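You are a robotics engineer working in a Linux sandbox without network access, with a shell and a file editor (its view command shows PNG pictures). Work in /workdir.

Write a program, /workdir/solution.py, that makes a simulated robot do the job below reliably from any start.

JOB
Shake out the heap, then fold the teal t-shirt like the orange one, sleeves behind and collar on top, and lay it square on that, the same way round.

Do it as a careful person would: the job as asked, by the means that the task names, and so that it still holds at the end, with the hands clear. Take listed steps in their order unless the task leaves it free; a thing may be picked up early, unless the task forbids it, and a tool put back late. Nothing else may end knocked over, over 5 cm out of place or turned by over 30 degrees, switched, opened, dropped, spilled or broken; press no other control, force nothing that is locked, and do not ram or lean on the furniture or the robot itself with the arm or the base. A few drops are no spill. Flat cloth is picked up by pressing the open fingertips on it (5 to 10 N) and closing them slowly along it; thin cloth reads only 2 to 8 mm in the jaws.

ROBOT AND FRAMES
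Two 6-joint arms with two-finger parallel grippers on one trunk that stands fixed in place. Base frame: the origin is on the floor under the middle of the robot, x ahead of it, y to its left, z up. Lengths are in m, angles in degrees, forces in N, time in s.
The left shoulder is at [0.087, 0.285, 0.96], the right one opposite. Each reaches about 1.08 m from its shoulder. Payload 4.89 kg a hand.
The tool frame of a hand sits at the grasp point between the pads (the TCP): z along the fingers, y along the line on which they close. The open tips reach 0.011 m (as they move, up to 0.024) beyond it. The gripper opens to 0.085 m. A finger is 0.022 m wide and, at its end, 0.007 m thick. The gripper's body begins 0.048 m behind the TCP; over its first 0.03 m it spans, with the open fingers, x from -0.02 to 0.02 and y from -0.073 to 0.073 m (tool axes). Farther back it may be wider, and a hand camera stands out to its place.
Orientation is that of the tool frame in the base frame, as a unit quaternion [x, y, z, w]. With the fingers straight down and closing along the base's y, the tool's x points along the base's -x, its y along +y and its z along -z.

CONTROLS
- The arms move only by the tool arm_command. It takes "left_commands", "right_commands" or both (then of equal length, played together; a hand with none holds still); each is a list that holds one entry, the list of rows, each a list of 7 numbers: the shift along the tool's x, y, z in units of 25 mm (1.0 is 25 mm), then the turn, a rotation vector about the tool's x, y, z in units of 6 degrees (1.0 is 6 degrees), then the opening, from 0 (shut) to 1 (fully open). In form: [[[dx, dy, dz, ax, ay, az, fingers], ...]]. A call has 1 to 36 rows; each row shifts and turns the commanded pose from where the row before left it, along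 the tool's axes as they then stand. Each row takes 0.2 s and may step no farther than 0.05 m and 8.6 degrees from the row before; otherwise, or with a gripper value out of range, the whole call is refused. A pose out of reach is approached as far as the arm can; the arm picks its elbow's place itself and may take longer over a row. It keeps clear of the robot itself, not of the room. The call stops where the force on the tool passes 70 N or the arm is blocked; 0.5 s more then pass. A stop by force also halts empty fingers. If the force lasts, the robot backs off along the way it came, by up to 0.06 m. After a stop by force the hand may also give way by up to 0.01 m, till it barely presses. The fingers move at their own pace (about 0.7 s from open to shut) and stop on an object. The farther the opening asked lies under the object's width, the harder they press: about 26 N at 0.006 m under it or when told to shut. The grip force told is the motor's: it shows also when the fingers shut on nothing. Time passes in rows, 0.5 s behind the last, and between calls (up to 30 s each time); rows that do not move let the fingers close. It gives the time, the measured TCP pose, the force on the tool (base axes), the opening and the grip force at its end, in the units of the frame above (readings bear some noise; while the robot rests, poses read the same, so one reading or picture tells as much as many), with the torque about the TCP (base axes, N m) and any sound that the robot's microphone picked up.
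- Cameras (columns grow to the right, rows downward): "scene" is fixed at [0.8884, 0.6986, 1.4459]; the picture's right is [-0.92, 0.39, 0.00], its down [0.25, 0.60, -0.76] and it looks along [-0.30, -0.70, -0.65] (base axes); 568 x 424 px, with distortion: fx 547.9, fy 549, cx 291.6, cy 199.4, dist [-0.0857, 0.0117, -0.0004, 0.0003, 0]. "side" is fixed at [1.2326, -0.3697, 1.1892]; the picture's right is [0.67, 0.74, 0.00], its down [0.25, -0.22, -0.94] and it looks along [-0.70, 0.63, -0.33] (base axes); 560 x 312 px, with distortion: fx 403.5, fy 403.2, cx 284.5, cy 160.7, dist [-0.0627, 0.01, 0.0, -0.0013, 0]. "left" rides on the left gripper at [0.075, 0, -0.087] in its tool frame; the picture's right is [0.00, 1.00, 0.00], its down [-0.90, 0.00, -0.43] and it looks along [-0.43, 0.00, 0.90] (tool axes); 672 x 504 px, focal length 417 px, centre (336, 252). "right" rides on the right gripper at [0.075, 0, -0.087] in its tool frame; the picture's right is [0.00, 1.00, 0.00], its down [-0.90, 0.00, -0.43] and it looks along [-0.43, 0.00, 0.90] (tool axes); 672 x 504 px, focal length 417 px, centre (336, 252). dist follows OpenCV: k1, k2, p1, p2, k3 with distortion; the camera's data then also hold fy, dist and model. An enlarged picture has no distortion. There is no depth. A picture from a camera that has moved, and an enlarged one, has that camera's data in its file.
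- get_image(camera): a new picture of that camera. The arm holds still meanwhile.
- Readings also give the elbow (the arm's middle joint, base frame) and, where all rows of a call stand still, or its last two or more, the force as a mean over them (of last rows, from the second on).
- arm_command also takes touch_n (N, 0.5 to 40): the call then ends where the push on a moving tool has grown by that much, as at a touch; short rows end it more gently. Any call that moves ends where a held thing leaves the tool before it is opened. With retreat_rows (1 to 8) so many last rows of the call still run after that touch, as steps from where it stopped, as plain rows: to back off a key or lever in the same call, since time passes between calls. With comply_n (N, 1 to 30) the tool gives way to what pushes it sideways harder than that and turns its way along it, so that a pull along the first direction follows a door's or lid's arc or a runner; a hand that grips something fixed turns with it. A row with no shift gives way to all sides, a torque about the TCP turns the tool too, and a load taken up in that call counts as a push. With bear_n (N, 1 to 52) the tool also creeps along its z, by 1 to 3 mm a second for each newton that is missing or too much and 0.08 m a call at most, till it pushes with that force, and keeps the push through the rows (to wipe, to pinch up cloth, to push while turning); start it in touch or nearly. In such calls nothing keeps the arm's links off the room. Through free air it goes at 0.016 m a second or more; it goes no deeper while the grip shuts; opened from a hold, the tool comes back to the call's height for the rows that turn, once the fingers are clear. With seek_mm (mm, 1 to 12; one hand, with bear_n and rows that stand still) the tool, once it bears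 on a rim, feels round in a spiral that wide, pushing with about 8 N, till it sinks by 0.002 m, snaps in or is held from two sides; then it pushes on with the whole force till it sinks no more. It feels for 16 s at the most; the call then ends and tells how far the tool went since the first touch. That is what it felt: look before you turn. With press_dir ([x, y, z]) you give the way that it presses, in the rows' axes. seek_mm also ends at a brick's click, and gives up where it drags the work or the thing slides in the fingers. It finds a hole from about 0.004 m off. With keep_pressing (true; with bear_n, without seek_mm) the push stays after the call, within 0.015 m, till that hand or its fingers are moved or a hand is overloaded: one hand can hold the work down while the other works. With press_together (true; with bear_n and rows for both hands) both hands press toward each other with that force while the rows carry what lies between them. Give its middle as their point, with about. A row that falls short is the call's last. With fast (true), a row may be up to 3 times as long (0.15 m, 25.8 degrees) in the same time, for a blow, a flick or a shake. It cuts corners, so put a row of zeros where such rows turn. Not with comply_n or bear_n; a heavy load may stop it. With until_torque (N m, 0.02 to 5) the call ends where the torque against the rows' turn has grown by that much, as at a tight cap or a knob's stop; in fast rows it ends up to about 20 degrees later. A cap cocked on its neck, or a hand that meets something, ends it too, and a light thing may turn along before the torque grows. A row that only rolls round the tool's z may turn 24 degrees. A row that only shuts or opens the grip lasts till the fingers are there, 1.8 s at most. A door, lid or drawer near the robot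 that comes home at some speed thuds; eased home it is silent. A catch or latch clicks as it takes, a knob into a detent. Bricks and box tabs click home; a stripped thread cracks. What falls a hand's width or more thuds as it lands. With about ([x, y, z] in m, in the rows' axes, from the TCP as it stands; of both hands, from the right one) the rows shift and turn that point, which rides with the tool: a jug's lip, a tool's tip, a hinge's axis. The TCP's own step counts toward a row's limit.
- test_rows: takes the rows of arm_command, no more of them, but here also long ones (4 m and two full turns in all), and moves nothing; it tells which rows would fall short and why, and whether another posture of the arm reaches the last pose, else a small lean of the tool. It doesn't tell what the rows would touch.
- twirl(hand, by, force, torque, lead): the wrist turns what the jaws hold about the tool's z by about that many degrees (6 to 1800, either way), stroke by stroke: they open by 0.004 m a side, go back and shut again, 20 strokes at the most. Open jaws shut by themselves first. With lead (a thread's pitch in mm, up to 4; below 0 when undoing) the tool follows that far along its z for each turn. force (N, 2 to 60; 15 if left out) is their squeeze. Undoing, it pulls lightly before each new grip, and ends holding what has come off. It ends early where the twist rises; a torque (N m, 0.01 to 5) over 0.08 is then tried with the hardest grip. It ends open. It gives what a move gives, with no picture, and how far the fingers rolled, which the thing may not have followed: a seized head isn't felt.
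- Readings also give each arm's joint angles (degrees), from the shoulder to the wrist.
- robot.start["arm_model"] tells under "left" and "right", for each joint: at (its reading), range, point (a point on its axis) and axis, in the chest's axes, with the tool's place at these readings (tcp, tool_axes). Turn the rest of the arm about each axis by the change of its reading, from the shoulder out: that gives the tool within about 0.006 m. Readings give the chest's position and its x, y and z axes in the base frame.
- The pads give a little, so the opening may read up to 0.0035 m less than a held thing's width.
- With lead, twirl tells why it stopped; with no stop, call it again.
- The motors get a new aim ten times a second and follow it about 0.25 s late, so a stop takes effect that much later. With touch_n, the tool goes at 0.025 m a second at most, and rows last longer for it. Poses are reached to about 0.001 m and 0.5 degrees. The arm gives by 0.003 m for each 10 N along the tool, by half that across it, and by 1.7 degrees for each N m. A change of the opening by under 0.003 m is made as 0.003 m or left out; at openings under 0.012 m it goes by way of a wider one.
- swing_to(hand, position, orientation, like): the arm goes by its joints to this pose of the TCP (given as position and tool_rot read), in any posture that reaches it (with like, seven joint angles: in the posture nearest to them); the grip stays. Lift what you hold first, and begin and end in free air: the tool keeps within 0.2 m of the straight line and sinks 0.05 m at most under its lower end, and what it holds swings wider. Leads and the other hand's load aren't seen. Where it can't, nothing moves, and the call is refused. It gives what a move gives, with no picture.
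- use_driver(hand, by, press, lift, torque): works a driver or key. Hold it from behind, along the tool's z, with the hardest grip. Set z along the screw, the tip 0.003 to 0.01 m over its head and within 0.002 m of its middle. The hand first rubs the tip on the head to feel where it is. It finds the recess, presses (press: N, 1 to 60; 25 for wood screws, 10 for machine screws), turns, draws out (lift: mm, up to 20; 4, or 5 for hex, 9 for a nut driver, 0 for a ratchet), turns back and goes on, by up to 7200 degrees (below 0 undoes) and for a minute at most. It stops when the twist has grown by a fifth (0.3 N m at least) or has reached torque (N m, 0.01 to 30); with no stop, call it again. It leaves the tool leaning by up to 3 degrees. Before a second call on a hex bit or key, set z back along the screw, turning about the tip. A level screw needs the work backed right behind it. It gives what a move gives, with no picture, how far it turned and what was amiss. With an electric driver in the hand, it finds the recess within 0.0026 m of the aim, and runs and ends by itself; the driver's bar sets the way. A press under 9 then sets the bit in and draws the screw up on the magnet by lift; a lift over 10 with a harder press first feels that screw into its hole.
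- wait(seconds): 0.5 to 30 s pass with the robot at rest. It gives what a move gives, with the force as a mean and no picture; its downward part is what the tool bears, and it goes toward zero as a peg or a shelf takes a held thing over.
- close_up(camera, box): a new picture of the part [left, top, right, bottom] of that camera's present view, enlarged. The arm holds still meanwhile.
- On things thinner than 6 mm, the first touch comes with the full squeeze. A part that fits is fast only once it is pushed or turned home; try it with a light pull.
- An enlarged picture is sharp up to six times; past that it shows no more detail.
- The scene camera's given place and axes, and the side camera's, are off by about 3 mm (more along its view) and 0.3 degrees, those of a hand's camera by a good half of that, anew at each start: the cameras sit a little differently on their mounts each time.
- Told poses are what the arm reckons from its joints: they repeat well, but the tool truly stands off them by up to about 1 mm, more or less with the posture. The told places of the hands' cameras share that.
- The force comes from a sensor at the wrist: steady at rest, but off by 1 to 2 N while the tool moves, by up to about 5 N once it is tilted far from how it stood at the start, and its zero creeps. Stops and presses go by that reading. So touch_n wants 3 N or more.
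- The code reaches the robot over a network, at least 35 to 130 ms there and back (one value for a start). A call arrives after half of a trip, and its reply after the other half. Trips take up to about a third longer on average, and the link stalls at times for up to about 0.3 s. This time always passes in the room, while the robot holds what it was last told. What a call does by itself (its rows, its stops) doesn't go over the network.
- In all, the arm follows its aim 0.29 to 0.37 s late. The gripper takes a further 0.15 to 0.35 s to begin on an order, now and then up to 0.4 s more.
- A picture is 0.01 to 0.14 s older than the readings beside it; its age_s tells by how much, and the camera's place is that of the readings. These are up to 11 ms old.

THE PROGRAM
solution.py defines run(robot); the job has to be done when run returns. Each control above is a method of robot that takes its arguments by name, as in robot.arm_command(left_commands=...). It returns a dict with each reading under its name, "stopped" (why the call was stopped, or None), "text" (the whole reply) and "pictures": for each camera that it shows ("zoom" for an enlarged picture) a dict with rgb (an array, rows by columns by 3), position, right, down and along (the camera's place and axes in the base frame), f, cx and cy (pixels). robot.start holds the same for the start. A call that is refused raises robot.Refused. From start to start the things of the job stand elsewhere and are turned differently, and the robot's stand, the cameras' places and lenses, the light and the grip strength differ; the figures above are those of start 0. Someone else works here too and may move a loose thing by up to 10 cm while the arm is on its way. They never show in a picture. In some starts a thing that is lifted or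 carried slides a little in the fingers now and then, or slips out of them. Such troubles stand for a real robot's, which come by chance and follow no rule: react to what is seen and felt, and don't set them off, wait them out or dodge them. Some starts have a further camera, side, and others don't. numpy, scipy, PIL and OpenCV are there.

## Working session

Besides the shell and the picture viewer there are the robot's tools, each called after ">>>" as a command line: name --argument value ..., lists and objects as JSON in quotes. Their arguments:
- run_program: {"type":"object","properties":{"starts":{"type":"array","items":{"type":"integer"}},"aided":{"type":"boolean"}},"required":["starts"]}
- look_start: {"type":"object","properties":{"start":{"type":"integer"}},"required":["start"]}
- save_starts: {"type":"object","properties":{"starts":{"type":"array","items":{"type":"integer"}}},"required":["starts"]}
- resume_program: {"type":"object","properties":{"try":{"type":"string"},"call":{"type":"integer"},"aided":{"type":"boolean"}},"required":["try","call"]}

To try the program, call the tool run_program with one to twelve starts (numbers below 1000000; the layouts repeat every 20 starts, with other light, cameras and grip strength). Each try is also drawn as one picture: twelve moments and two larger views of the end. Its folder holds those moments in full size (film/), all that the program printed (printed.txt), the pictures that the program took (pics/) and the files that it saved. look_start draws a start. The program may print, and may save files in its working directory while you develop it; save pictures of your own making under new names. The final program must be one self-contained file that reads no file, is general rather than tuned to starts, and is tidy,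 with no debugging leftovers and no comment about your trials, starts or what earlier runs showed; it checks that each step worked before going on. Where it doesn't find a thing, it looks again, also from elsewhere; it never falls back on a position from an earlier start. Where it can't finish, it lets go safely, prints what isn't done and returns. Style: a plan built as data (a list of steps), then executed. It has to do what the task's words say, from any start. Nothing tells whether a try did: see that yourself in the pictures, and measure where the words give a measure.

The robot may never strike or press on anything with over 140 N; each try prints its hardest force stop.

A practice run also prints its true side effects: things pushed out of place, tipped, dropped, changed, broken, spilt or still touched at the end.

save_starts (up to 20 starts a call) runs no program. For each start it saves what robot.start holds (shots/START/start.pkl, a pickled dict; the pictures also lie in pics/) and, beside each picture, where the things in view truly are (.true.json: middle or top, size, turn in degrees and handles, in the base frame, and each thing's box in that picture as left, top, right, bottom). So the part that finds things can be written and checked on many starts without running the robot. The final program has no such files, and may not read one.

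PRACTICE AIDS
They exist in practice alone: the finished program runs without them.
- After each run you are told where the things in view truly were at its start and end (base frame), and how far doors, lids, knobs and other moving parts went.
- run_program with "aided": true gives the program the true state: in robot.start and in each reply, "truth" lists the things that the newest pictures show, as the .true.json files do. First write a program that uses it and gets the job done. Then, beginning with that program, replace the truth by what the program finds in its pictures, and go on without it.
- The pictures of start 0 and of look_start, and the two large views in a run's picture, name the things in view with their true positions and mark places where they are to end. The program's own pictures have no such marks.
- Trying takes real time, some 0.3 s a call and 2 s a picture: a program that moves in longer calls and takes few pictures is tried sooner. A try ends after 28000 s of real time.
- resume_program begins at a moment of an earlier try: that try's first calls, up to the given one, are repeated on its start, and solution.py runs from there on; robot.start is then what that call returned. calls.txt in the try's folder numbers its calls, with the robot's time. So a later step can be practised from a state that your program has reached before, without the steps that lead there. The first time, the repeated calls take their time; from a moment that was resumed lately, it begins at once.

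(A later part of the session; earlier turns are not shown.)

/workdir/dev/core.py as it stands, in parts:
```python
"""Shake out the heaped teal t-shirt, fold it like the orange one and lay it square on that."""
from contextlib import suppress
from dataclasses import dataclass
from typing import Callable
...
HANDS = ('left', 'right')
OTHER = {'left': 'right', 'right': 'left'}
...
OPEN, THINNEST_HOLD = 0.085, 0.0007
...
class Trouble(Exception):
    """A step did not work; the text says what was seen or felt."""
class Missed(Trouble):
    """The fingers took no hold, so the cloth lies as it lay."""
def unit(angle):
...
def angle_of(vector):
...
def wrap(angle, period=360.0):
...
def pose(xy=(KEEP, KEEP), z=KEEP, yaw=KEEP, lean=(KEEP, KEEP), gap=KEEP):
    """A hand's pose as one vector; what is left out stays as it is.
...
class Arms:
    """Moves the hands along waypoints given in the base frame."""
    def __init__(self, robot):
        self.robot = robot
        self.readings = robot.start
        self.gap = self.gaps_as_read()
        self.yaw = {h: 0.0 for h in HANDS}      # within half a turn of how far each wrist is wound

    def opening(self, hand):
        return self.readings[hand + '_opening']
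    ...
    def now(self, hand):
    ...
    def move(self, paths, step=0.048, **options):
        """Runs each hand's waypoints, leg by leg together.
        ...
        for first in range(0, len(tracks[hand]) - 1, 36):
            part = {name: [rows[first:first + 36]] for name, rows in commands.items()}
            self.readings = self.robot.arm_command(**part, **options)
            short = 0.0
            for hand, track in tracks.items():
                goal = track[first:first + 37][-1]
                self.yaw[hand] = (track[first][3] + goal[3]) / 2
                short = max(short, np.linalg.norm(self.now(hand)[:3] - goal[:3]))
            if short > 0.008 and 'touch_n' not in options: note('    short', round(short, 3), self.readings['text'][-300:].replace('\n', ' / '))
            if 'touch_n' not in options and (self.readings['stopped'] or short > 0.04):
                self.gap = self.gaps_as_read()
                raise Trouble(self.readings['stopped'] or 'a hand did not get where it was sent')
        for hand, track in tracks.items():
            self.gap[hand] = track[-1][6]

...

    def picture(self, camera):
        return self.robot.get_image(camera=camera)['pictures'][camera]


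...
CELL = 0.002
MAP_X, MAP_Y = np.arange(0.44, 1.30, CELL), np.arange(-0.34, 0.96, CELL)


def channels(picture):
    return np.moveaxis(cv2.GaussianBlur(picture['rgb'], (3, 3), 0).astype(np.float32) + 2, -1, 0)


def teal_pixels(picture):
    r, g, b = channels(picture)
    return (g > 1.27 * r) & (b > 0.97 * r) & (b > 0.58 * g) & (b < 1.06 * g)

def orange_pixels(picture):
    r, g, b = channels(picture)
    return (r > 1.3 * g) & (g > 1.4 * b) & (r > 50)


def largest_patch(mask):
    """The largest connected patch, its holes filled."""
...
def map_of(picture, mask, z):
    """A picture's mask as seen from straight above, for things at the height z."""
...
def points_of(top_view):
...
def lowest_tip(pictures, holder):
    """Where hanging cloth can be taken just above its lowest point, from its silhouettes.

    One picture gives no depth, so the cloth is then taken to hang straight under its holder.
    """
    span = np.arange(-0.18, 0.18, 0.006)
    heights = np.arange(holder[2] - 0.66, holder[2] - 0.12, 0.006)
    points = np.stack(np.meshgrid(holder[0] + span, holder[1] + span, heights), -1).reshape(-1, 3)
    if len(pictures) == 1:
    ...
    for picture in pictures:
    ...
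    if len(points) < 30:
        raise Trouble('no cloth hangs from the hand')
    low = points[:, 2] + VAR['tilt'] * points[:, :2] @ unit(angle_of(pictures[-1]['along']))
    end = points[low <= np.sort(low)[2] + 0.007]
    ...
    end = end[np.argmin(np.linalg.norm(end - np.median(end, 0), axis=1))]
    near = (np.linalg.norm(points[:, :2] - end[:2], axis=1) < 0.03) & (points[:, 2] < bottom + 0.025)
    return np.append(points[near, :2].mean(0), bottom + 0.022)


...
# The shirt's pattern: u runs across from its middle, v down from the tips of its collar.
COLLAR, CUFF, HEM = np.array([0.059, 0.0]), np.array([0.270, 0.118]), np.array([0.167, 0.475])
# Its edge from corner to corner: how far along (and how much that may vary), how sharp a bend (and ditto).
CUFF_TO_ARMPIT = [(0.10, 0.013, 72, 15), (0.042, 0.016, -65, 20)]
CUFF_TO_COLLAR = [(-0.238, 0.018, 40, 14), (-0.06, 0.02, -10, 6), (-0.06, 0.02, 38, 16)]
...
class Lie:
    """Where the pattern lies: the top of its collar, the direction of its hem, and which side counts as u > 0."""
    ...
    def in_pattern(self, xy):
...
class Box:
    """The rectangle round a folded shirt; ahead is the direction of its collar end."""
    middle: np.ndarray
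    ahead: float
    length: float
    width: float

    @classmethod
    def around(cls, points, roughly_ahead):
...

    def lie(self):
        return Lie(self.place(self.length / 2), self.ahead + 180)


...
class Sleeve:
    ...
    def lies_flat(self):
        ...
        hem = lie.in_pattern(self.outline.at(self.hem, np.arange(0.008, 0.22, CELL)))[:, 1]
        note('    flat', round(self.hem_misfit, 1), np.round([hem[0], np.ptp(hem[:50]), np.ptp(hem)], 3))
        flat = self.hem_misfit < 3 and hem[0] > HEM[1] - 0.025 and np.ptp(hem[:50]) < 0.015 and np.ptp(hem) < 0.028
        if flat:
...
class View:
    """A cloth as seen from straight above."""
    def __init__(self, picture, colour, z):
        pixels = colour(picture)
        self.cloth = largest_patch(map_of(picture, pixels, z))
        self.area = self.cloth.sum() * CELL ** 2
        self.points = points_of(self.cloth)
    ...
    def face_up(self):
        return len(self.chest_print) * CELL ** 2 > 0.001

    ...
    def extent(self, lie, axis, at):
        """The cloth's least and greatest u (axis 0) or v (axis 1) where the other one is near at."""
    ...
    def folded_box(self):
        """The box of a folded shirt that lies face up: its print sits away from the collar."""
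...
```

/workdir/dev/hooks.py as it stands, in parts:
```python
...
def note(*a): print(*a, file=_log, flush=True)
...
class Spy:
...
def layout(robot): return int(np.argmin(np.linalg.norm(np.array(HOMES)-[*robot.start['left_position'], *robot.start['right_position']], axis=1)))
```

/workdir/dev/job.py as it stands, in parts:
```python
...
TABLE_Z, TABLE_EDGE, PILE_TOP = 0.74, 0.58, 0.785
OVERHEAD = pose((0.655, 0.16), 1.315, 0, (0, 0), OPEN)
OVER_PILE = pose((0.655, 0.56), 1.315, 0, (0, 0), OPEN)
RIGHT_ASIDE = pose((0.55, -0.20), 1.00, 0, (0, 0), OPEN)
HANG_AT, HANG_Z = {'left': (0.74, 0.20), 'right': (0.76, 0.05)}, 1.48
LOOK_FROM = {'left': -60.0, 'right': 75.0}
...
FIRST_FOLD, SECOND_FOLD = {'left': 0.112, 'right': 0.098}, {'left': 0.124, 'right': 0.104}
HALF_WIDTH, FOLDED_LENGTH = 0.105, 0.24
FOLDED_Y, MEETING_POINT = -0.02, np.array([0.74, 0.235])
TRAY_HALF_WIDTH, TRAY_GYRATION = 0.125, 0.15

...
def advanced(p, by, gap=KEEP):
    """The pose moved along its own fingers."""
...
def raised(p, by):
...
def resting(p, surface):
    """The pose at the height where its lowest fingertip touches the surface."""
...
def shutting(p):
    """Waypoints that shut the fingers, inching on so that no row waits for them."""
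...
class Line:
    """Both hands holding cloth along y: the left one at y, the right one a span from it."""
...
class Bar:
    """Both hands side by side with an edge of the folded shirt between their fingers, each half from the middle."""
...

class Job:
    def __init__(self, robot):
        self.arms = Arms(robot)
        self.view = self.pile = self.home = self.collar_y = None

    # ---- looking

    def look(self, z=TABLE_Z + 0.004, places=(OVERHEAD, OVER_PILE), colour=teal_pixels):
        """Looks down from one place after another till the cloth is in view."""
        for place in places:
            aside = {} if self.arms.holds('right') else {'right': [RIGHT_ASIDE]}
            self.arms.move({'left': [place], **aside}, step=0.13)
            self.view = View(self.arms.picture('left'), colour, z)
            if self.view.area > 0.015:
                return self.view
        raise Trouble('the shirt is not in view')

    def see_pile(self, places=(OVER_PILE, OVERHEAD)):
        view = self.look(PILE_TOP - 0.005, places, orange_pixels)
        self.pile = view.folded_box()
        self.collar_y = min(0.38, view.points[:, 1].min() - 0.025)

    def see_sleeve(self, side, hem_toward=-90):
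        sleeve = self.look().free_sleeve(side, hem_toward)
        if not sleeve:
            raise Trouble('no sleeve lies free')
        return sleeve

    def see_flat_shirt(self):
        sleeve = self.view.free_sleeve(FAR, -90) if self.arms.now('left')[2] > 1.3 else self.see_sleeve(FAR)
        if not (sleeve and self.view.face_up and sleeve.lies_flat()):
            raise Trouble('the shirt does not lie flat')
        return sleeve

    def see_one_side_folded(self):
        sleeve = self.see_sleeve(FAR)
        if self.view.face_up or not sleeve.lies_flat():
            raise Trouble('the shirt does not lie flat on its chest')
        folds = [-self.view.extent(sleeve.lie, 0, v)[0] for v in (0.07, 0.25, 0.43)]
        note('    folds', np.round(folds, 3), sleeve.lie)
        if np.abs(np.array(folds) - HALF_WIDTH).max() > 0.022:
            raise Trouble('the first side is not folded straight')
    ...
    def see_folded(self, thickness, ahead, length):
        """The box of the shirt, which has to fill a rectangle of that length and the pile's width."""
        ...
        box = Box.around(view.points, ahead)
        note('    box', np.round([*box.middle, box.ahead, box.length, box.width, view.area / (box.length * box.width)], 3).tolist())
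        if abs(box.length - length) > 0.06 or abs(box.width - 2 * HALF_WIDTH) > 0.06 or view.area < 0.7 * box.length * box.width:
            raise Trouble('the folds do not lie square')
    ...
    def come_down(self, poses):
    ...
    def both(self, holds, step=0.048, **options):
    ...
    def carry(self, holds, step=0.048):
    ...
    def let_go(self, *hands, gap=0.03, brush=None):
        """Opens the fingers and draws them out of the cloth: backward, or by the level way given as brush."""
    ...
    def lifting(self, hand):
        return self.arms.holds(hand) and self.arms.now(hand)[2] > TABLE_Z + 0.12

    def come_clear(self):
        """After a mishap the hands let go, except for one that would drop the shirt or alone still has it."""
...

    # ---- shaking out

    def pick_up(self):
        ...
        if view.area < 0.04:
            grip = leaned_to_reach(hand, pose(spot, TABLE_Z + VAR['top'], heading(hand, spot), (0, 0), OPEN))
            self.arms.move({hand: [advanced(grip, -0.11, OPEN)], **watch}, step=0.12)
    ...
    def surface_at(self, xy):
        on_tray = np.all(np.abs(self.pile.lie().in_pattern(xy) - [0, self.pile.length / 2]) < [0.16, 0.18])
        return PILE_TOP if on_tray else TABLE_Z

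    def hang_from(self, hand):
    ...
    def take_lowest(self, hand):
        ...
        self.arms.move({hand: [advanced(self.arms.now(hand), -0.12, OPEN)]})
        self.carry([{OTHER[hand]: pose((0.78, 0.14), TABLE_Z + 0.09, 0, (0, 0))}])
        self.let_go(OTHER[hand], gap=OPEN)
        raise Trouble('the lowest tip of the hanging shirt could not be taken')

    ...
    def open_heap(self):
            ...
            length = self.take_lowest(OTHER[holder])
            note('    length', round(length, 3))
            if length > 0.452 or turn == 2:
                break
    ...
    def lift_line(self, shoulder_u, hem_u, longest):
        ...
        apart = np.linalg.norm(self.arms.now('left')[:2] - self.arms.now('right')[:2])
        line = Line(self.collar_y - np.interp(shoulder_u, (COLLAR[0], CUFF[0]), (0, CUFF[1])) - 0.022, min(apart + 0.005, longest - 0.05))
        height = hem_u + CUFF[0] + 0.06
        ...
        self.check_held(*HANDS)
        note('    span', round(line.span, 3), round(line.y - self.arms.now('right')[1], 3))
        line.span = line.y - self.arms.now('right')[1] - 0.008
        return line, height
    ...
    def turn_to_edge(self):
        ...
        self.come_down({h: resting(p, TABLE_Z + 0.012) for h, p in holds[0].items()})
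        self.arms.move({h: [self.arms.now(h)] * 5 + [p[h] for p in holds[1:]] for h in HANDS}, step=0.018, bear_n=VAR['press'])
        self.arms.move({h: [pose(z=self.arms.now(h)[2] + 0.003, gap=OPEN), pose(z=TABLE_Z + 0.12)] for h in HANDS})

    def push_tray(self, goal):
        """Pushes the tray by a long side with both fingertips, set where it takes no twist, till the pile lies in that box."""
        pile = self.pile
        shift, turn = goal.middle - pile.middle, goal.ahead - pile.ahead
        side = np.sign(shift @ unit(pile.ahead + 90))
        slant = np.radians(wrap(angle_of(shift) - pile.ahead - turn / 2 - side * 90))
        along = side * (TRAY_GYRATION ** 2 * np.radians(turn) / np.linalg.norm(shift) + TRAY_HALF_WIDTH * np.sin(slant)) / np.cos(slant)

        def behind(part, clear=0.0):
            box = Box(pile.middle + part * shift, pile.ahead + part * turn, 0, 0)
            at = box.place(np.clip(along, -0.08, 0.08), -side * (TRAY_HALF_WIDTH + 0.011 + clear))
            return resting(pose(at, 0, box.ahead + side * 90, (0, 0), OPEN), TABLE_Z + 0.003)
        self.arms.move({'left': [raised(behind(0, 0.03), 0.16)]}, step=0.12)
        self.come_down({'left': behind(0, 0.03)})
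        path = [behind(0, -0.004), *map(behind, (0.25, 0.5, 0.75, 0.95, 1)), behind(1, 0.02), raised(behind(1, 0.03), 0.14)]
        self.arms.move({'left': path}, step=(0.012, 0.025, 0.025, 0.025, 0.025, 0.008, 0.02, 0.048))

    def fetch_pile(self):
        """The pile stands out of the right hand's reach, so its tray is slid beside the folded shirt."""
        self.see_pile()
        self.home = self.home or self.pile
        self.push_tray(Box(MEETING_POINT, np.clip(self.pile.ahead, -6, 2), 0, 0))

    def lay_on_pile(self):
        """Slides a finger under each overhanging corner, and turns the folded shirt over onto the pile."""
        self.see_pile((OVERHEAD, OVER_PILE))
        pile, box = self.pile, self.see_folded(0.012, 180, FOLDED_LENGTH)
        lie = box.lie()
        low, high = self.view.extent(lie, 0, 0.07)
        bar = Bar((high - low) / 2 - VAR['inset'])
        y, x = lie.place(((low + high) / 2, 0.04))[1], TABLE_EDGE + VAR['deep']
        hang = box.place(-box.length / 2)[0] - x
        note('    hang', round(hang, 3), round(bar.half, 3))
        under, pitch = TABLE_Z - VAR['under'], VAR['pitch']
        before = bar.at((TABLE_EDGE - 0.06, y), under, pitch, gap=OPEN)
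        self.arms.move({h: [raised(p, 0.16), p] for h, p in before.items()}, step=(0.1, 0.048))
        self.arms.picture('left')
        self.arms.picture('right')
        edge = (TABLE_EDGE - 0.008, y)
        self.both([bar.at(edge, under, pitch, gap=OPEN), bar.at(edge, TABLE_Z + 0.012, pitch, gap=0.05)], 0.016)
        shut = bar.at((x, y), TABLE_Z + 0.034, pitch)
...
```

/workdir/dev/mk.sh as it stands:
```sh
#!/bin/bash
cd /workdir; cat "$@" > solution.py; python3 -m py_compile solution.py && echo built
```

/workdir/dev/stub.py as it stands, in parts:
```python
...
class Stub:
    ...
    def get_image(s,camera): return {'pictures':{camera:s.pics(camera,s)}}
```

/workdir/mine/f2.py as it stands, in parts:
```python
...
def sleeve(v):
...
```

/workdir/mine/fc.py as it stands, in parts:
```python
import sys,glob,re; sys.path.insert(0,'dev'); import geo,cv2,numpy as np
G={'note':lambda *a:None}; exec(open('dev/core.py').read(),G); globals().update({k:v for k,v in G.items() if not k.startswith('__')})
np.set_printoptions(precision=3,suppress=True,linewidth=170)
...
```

```bash
cd /workdir && cp dev/core.py dev/core_018.py && cp dev/job.py dev/job_018.py && python3 - <<'E'
import re
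def sub(s,a,b):
    assert s.count(a)==1,(s.count(a),a); return s.replace(a,b)
c=open('dev/core.py').read()
c=sub(c,"from contextlib import suppress\n","from collections import Counter\nfrom contextlib import suppress\n")
c=sub(c,"""replace('\\n', ' / '))\n""","""replace('\\n', ' / '))  #dev\n""")
c=sub(c,"np.ptp(hem)], 3))\n","np.ptp(hem)], 3))  #dev\n")
c=sub(c,"""        self.yaw = {h: 0.0 for h in HANDS}      # within half a turn of how far each wrist is wound
""","""        self.yaw = {h: 0.0 for h in HANDS}      # within half a turn of how far each wrist is wound
        self.colour_gain = {}
""")
c=sub(c,"""    def picture(self, camera):
        return self.robot.get_image(camera=camera)['pictures'][camera]
""","""    def picture(self, camera, of_table=False):
        \"\"\"A new picture; the first one of the table sets that camera's white balance.\"\"\"
        picture = self.robot.get_image(camera=camera)['pictures'][camera]
        if of_table and camera not in self.colour_gain:
            self.colour_gain[camera] = white_balance(picture['rgb'])
        return {**picture, 'rgb': picture['rgb'] * self.colour_gain.get(camera, 1.0)}
""")
c=sub(c,"""MAP_X, MAP_Y = np.arange(0.44, 1.30, CELL), np.arange(-0.34, 0.96, CELL)

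""","""MAP_X, MAP_Y = np.arange(0.44, 1.30, CELL), np.arange(-0.34, 0.96, CELL)
WOOD = np.array([1.14, 1.0, 0.76])


def white_balance(rgb):
    \"\"\"The gains that take out a colour cast, from a picture whose brighter half is mostly the wooden table.\"\"\"
    wood = np.median(rgb[rgb[..., 1] >= np.median(rgb[..., 1])], axis=0)
    return WOOD * wood[1] / wood

""")
c=sub(c,"(r > 1.3 * g) & (g > 1.4 * b)","(r > 1.35 * g) & (g > 1.45 * b)")
c=sub(c,"VAR['tilt'] * points","0.3 * points")
c=sub(c,"(points[:, 2] < bottom + 0.025)","(points[:, 2] <= max(bottom + 0.025, end[2]))")
c=sub(c,"""COLLAR, CUFF, HEM = np.array([0.059, 0.0]), np.array([0.270, 0.118]), np.array([0.167, 0.475])
""","""COLLAR, CUFF, HEM = np.array([0.059, 0.0]), np.array([0.270, 0.118]), np.array([0.167, 0.475])
PRINT_TOP = 0.115
""")
c=sub(c,"""    ahead: float
    length: float
    width: float
""","""    ahead: float
    length: float = 0.0
    width: float = 0.0
""")
c=sub(c,"""    def lie(self):
        return Lie(self.place(self.length / 2), self.ahead + 180)
""","""    def local(self, xy):
        \"\"\"How far along and across from the middle the points lie.\"\"\"
        return (np.asarray(xy) - self.middle) @ np.array([unit(self.ahead), unit(self.ahead + 90)]).T

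    def near(self, other, distance, turn):
        return np.linalg.norm(self.middle - other.middle) < distance and abs(wrap(self.ahead - other.ahead)) < turn

    def lie(self):
        return Lie(self.place(self.length / 2), self.ahead + 180)
""")
c=sub(c,"""        self.cloth = largest_patch(map_of(picture, pixels, z))
""","""        self.coloured = map_of(picture, pixels, z)
        self.cloth = largest_patch(self.coloured)
""")
c=sub(c,"len(self.chest_print) * CELL ** 2 > 0.001","len(self.chest_print) * CELL ** 2 > 0.0009")
c+='''
    def flaw_on(self, pile):
        """What keeps this from being a shirt that lies neatly folded on that pile; None if nothing does."""
        box = Box.around(self.points, pile.ahead)
        edges = np.abs(np.percentile(pile.local(self.points), [0.2, 99.8], axis=0))
        u, v = box.lie().in_pattern(points_of(~self.coloured)).T
        chest_print = v[(np.abs(u) < 0.06) & (v > 0.08) & (v < box.length - 0.015)]
        filled = cv2.contourArea(cv2.convexHull(self.points.astype(np.float32))) / (box.length * box.width)
        note('    result', np.round([*pile.local(box.middle), box.ahead - pile.ahead, box.length, box.width, filled, len(chest_print), np.percentile(chest_print, 1) if len(chest_print) else 0], 3).tolist(), edges.round(3).tolist())  #dev
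        if len(chest_print) * CELL ** 2 < 0.0009:
            return 'its chest is not on top'
        if np.abs(np.array([box.length, box.width]) - FOLDED_SIZE).max() > 0.022:
            return 'it is not of the size of the pile'
        if np.abs(edges - FOLDED_SIZE / 2).max() > 0.021 or abs(box.ahead - pile.ahead) > 8:
            return 'it does not lie square on the pile'
        if filled < 0.9 or np.percentile(chest_print, 1) > PRINT_TOP + 0.02:
            return 'a part of it sticks out'
        return None
'''
c=sub(c,"PRINT_TOP = 0.115\n","PRINT_TOP = 0.115\nFOLDED_SIZE = np.array([0.24, 0.213])\n")
open('dev/core.py','w').write(c)

j=open('dev/job.py').read()
j=sub(j,"HALF_WIDTH, FOLDED_LENGTH = 0.105, 0.24\n","")
j=j.replace("- HALF_WIDTH).max()","- FOLDED_SIZE[1] / 2).max()")
j=sub(j,"TRAY_HALF_WIDTH, TRAY_GYRATION = 0.125, 0.15","TRAY_HALF, TRAY_GYRATION = np.array([0.15, 0.125]), 0.15")
j=sub(j,"RIGHT_ASIDE = pose((0.55, -0.20), 1.00, 0, (0, 0), OPEN)\n","ASIDE = {'left': OVER_PILE, 'right': pose((0.55, -0.20), 1.00, 0, (0, 0), OPEN)}\n")
a,b=j.index("class Job:"),j.index("    def see_sleeve")
j=j[:a]+'''class Job:
    def __init__(self, robot):
        self.arms = Arms(robot)
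        self.view = None            # the last look from above
        self.pile = None            # where the orange shirt is now
        self.home = None            # where it stood before its tray was slid
        self.cover = None           # once the teal shirt hides it: its offset and turn from that
        self.collar_y = None        # how far toward the pile the spread shirt may reach

    # ---- looking

    def look(self, z=TABLE_Z + 0.004, places=(OVERHEAD, OVER_PILE), colour=teal_pixels, least=0.015):
        """Looks down from one place after another till that much of the cloth is in view."""
        for place in places:
            aside = {} if self.arms.holds('right') else {'right': [ASIDE['right']]}
            self.arms.move({'left': [place], **aside}, step=0.13)
            self.view = View(self.arms.picture('left', of_table=True), colour, z)
            if self.view.area > least:
                return self.view
        raise Trouble('the shirt that is looked for is not in view')

    def see_pile(self):
        """Finds the pile by the orange shirt or, once that is covered, by the teal one on it."""
        places = (OVERHEAD, OVER_PILE) if self.pile and self.pile.middle[1] < 0.4 else (OVER_PILE, OVERHEAD)
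        if self.cover:
            offset, turn = self.cover
            top = Box.around(self.look(PILE_TOP + 0.014, places, least=0.036).points, self.pile.ahead)
            self.pile = Box(top.place(*offset), top.ahead + turn)
        else:
            self.pile = self.look(PILE_TOP - 0.005, places, orange_pixels, least=0.036).folded_box()
        note('    pile', np.round([*self.pile.middle, self.pile.ahead, self.view.area], 3).tolist(), len(self.view.chest_print))  #dev

    def find_pile(self):
        self.see_pile()
        self.collar_y = min(0.38, self.view.points[:, 1].min() - 0.025)

'''+j[b:]
j=sub(j,"np.round(folds, 3), sleeve.lie)\n","np.round(folds, 3), sleeve.lie)  #dev\n")
j=sub(j,"3).tolist())\n        if abs(box.length - length) > 0.06 or abs(box.width - 2 * HALF_WIDTH) > 0.06 or view.area < 0.7 * box.length * box.width:",
 "3).tolist())  #dev\n        if abs(box.length - length) > 0.04 or abs(box.width - FOLDED_SIZE[1]) > 0.03 or view.area < 0.8 * box.length * box.width:")
j=j.replace("FOLDED_LENGTH","FOLDED_SIZE[0]")
j=sub(j,"""    # ---- shaking out
""",'''    def put_down(self):
        """Lowers the shirt, if it hangs from a hand, and lets go of it."""
        for hand in HANDS:
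            if self.lifting(hand):
                self.arms.move({OTHER[hand]: [ASIDE[OTHER[hand]]]}, step=0.12)
                self.arms.move({hand: [pose(MEETING_POINT, PILE_TOP + 0.06, 0, (0, 0))]})
            if self.arms.holds(hand):
                self.let_go(hand, gap=OPEN)

    # ---- shaking out
''')
j=sub(j,"TABLE_Z + VAR['top']","TABLE_Z + 0.12")
j=sub(j,"""        on_tray = np.all(np.abs(self.pile.lie().in_pattern(xy) - [0, self.pile.length / 2]) < [0.16, 0.18])
        return PILE_TOP if on_tray else TABLE_Z
""","""        return PILE_TOP if np.all(np.abs(self.pile.local(xy)) < TRAY_HALF + 0.03) else TABLE_Z
""")
j=sub(j,"""        self.carry([{OTHER[hand]: pose((0.78, 0.14), TABLE_Z + 0.09, 0, (0, 0))}])
        self.let_go(OTHER[hand], gap=OPEN)
""","""        self.put_down()
""")
j=sub(j,"round(length, 3))\n","round(length, 3))  #dev\n")
j=sub(j,"self.arms.now('right')[1], 3))\n","self.arms.now('right')[1], 3))  #dev\n")
j=sub(j,"Line(self.collar_y - np.interp(shoulder_u, (COLLAR[0], CUFF[0]), (0, CUFF[1])) - 0.022, min","Line(self.collar_y - shoulder_u / 3, min")
a=j.index("    def push_tray")
j=sub(j[:a],"""pose(z=TABLE_Z + 0.12)] for h in HANDS})
""","""pose(z=TABLE_Z + 0.12)] for h in HANDS})
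        turned = self.see_folded(0.012, 180, FOLDED_SIZE[0])
        if not Box(turned.place((box.length - turned.length) / 2), turned.ahead).near(Box(goal, 180), 0.03, 12):
            raise Trouble('the folded shirt did not follow the fingers to the edge')
""")+'''    def push_tray(self, goal):
        """Pushes the tray by one side with both fingertips, set where it takes just the turn wanted."""
        pile = self.pile
        shift, turn = goal.middle - pile.middle, goal.ahead - pile.ahead
        quarter = (round((angle_of(shift) - pile.ahead) / 90) + 2) % 4 - 2
        way, half = pile.ahead + 90 * quarter, TRAY_HALF[quarter % 2]
        slant = np.radians(wrap(angle_of(shift) - way - turn / 2))
        lever = (TRAY_GYRATION ** 2 * np.radians(turn) / max(np.linalg.norm(shift), 0.01) + half * np.sin(slant)) / np.cos(slant)

        def behind(part, clear=0.0):
            box = Box(pile.middle + part * shift, way + part * turn)
            at = box.place(-half - 0.011 - clear, -np.clip(lever, -0.08, 0.08))
            return resting(pose(at, 0, box.ahead, (0, 0), OPEN), TABLE_Z + 0.003)
        self.arms.move({'left': [raised(behind(0, 0.03), 0.16)], 'right': [ASIDE['right']]}, step=0.12)
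        self.come_down({'left': behind(0, 0.03)})
        path = [behind(0, -0.004), *map(behind, (0.25, 0.5, 0.75, 0.95, 1)), behind(1, 0.02), raised(behind(1, 0.03), 0.14)]
        self.arms.move({'left': path}, step=(0.012, 0.025, 0.025, 0.025, 0.025, 0.008, 0.02, 0.048))
        self.pile = goal

    def slide_pile(self, goal):
        if not self.pile.near(goal, 0.03, 10):
            self.push_tray(goal)
            self.see_pile()
        if not self.pile.near(goal, 0.03, 10):
            raise Trouble('the tray did not go where it was pushed')

    def fetch_pile(self):
        """The pile stands out of the right hand's reach, so its tray is slid beside the folded shirt."""
        self.see_pile()
        self.home = self.home or self.pile
        self.slide_pile(Box(MEETING_POINT, np.clip(self.pile.ahead, -6, 0)))

    def take_overhang(self, bar, grip):
        """Brings a finger of each hand up under the overhang and shuts on all its layers."""
        under = [bar.at((TABLE_EDGE - out, grip[1]), TABLE_Z - down, BAR_PITCH, gap=gap)
                 for out, down, gap in [(VAR['overhang'] + 0.012, VAR['under'], OPEN), (0.025, VAR['under'], OPEN), (0.008, VAR['under'] - 0.022, OPEN), (0.008, -0.012, 0.05)]]
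        self.arms.move({h: [raised(p, 0.16), p] for h, p in under[0].items()}, step=(0.1, 0.048))
        self.arms.picture('left'), self.arms.picture('right')  #dev
        self.both(under[1:], 0.016)
        inside, shut = bar.at(grip, TABLE_Z + 0.012, BAR_PITCH, gap=0.05), bar.at(grip, TABLE_Z + 0.034, BAR_PITCH)
        self.arms.move({h: [inside[h], *shutting(advanced(shut[h], -0.004))] for h in HANDS}, 0.012)
        self.arms.picture('left'), self.arms.picture('right')  #dev
        if min(self.arms.opening(h) for h in HANDS) < THINNEST_PACKET:
            self.both([inside, inside, *under[::-1], {h: raised(p, 0.16) for h, p in under[0].items()}], [0.012] * 6 + [0.048])
            raise Missed('the fingers did not get all layers of the folded shirt')

    def lay_on_pile(self):
        """Lifts the folded shirt by its overhanging end and turns it over onto the pile."""
        self.see_pile()
        pile, box = self.pile, self.see_folded(0.012, 180, FOLDED_SIZE[0])
        low, high = self.view.extent(box.lie(), 0, 0.07)
        bar = Bar((high - low) / 2 - 0.025)
        grip = np.array([TABLE_EDGE + VAR['deep'], box.lie().place(((low + high) / 2, 0.04))[1]])
        hang = box.place(-box.length / 2)[0] - grip[0]
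        note('    hang', round(hang, 3), round(bar.half, 3))  #dev
        self.take_overhang(bar, grip)
        bar.half += 0.003
        self.carry([bar.at(grip + (part * hang, 0), TABLE_Z + up * hang, pitch)
                    for part, up, pitch in [(0.03, 0.3, 64), (0.2, 0.68, 44), (0.4, 1.0, 22), (0.4, 1.5, 0)]], 0.035)
        self.arms.picture('scene')  #dev
        ahead = pile.ahead + 2.5 + (box.ahead - 180) / 2
        tips = [(0, hang + 0.035), (0, hang + 0.034), (0, hang + 0.033), (0.01, hang - 0.005), (0.071, hang - 0.045),
                (0.13, hang - 0.10), (hang - 0.022, 0.042), (hang + VAR['end'], VAR['low'])]
        holds = [bar.at(pile.place(by - 0.11), PILE_TOP + up, 0, ahead, reaching=3 * by / hang) for by, up in tips]
        self.carry(holds[:3], 0.03)
        self.carry(holds[3:], 0.022)
        self.arms.picture('scene')  #dev
        self.let_go(*HANDS, gap=VAR['gap'], brush=VAR['brush'] * unit(pile.ahead))

    def check_result(self):
        view = self.look(PILE_TOP + 0.014)
        flaw = view.flaw_on(self.pile)
        if flaw:
            raise Trouble(flaw)
        top = Box.around(view.points, self.pile.ahead)
        self.cover = top.local(self.pile.middle), self.pile.ahead - top.ahead

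    def return_pile(self):
        self.see_pile()
        self.slide_pile(self.home)

    def make_room(self):
        """Before the shirt is spread anew, a tray that was slid into the way goes back to its place."""
        if self.home and not self.pile.near(self.home, 0.03, 10):
            self.put_down()
            self.push_tray(self.home)

    def clear_hands(self):
        self.arms.move({h: [ASIDE[h]] for h in HANDS}, step=0.12)


# ------------------------------------------------------------------ the plan

@dataclass
class Step:
    """A step of the plan. It checks the work so far; where that fails, the plan goes back to the step named."""
    what: str
    do: Callable
    back_to: Callable
    tries: int


PLAN = [
    Step('find the pile', Job.find_pile, back_to=Job.find_pile, tries=3),
    Step('make room', Job.make_room, back_to=Job.make_room, tries=3),
    Step('open the heap', Job.open_heap, back_to=Job.open_heap, tries=10),
    Step('shake the shirt out', Job.shake_out, back_to=Job.open_heap, tries=16),
    Step('spread it flat', Job.spread, back_to=Job.open_heap, tries=10),
    Step('fold one side behind', Job.fold_first_side, back_to=Job.spread, tries=8),
    Step('fold the other side behind', Job.fold_second_side, back_to=Job.open_heap, tries=6),
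    Step('fold the hem up behind', Job.fold_hem_up, back_to=Job.open_heap, tries=6),
    Step('turn its open end to the edge', Job.turn_to_edge, back_to=Job.open_heap, tries=4),
    Step('slide the pile alongside', Job.fetch_pile, back_to=Job.fetch_pile, tries=4),
    Step('lay the shirt on the pile', Job.lay_on_pile, back_to=Job.make_room, tries=9),
    Step('see that it lies neat and square', Job.check_result, back_to=Job.make_room, tries=3),
    Step('slide the pile back', Job.return_pile, back_to=Job.return_pile, tries=4),
    Step('move the hands clear', Job.clear_hands, back_to=Job.clear_hands, tries=2),
]
WIND_DOWN = [Job.put_down, Job.make_room, Job.clear_hands]
REGRASPS = 2


def execute(job, troubles):
    """Runs the plan; returns the steps that are left undone."""
    failures = Counter()
    index = misses = 0
    while index < len(PLAN):
        step = PLAN[index]
        try:
            step.do(job)
            index, misses = index + 1, 0
        except troubles as trouble:
            print(f'Could not {step.what}: {trouble}')
            note('TROUBLE', repr(trouble))  #dev
            with suppress(*troubles):
                job.come_clear()
            failures[step.what] += 1
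            if failures[step.what] == step.tries:
                break
            if isinstance(trouble, Missed) and misses < REGRASPS:
                misses += 1
            else:
                index, misses = [s.do for s in PLAN].index(step.back_to), 0
    return PLAN[index:]


def run(robot):
    job, troubles = Job(robot), (Trouble, robot.Refused)
    undone = execute(job, troubles)
    if undone:
        for action in WIND_DOWN:
            with suppress(*troubles):
                action(job)
        print('Not done: ' + '; '.join(step.what for step in undone))
    else:
        print('Done: the teal shirt lies folded on the orange one.')
'''
j=sub(j,"TRAY_HALF, TRAY_GYRATION =","BAR_PITCH, THINNEST_PACKET = 72, 0.003\nTRAY_HALF, TRAY_GYRATION =")
j=sub(j,"bear_n=VAR['press']","bear_n=6")
open('dev/job.py','w').write(j)
E
cat > dev/e12.py <<'E'

NAMES = 'hem overhang under deep end low gap brush'.split()
VARS = {
 0:  (.056, .060, .052, .010, -.008, .022, .030, .060),
 1:  (.056, .066, .056, .010, -.008, .022, .040, .065),
 3:  (.056, .060, .052, .016, -.002, .022, .030, .065),
 5:  (.060, .066, .056, .010, -.008, .022, .030, .065),
 6:  (.060, .072, .060, .004, -.002, .022, .040, .065),
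 12: (.060, .060, .052, .016, -.008, .028, .040, .065),
 13: (.064, .066, .056, .016, -.008, .022, .030, .070),
 16: (.064, .072, .060, .010, -.008, .022, .040, .070),
 10: (.052, .060, .052, .010, -.008, .022, .030, .060),
 8:  (.052, .066, .056, .004, -.002, .022, .030, .060),
 14: (.060, .066, .056, .010, -.002, .016, .040, .065),
 9:  (.056, .066, .056, .010, -.008, .028, .030, .065)}
VAR = {}
_run = run
def run(robot):
    k = layout(robot)
    VAR.update(zip(NAMES, VARS.get(k, VARS[5])))
    note(k, VAR)
    robot = Spy(robot); robot.limit = 345
    PLAN[-3].tries = 1
    try: _run(robot)
    except TimeUp as e: note('TROUBLE', repr(e))
    except Exception: note(traceback.format_exc())
E
dev/mk.sh dev/core.py dev/job.py dev/hooks.py dev/e12.py; cat dev/stub.py
```

```text
built
"""kinematic stub: checks row limits, reach and joint ranges"""
import numpy as np, pickle, sys
sys.path.insert(0,'/workdir/dev')
from scipy.spatial.transform import Rotation as Rot
import kin
class Stub:
    class Refused(Exception): pass
    def __init__(s, pics, start=0):
        s.start=pickle.load(open(f'/workdir/shots/{start}/start.pkl','rb')); s.r=dict(s.start); s.pics=pics; s.t=0
        s.q={h:np.array(s.start[h+'_joint angles'])[kin.IDX] for h in('left','right')}
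    def arm_command(s,**kw):
        fast=kw.get('fast'); segs={}
        n=max(len(kw.get(h+'_commands',[[]])[0]) for h in('left','right'))
        for i in range(n):
          for h in('left','right'):
            p=np.array(s.r[h+'_position']); R=Rot.from_quat(s.r[h+'_tool_rot']).as_matrix()
            if h+'_commands' in kw:
                rows=kw[h+'_commands'][0]; assert len(rows)==n<=36; row=np.array(rows[i]); assert np.isfinite(row).all()
                assert np.linalg.norm(row[:3])*.025<=(.15 if fast else .05)+1e-6 and np.linalg.norm(row[3:6])*6<=(25.8 if fast else 8.6),row
                p=p+R@row[:3]*.025; R=R@Rot.from_rotvec(row[3:6]*6,degrees=True).as_matrix()
                q,e=kin.ik(h,p,R,s.q[h])
                if e>2e-3: print('   !! reach',h,i,p.round(3),round(e,4),q.round())
                if np.abs(q-s.q[h]).max()>40: print('   !! jump',h,i,p.round(3),(q-s.q[h]).round())
                s.q[h]=q; s.r[h+'_position']=p.tolist(); s.r[h+'_tool_rot']=Rot.from_matrix(R).as_quat().tolist(); s.r[h+'_opening']=max(row[6]*.085,.003)
                cam=p+R@[.075,0,-.087]
                if cam[2]<.775 and cam[0]>.56: print('   !! camera low',h,cam.round(3))
            P=kin.fk(h,s.q[h],True)[1]
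            L=[(P[2],P[3],.045),(P[3],P[4],.05),(P[4],P[5]+(P[5]-p)/np.linalg.norm(P[5]-p)*.1,.048),(p-R[:,2]*.085,p-R[:,2]*.28,.045),(p+R@[0,-.03,-.05],p+R@[0,.03,-.05],.025),(p+R@[.075,0,-.087],p+R@[.06,0,-.1],.028),(p,p-R[:,2]*.05,.015),(P[1],P[2],.065)]
            segs[h]=[(np.linspace(a,b,8),r) for a,b,r in L]
          d=min((np.linalg.norm(a[:,None]-b[None],axis=2).min()-ra-rb,i1,i2) for i1,(a,ra) in enumerate(segs['left']) for i2,(b,rb) in enumerate(segs['right']))
          if d[0]<.045: print('   !! arms near',i,round(d[0],3),d[1:],np.round(s.r['left_position'],2),np.round(s.r['right_position'],2))
        s.t+=n*.2+.6; s.r.update(clock=s.t,stopped=None,text=''); return dict(s.r)
    def get_image(s,camera): return {'pictures':{camera:s.pics(camera,s)}}
```

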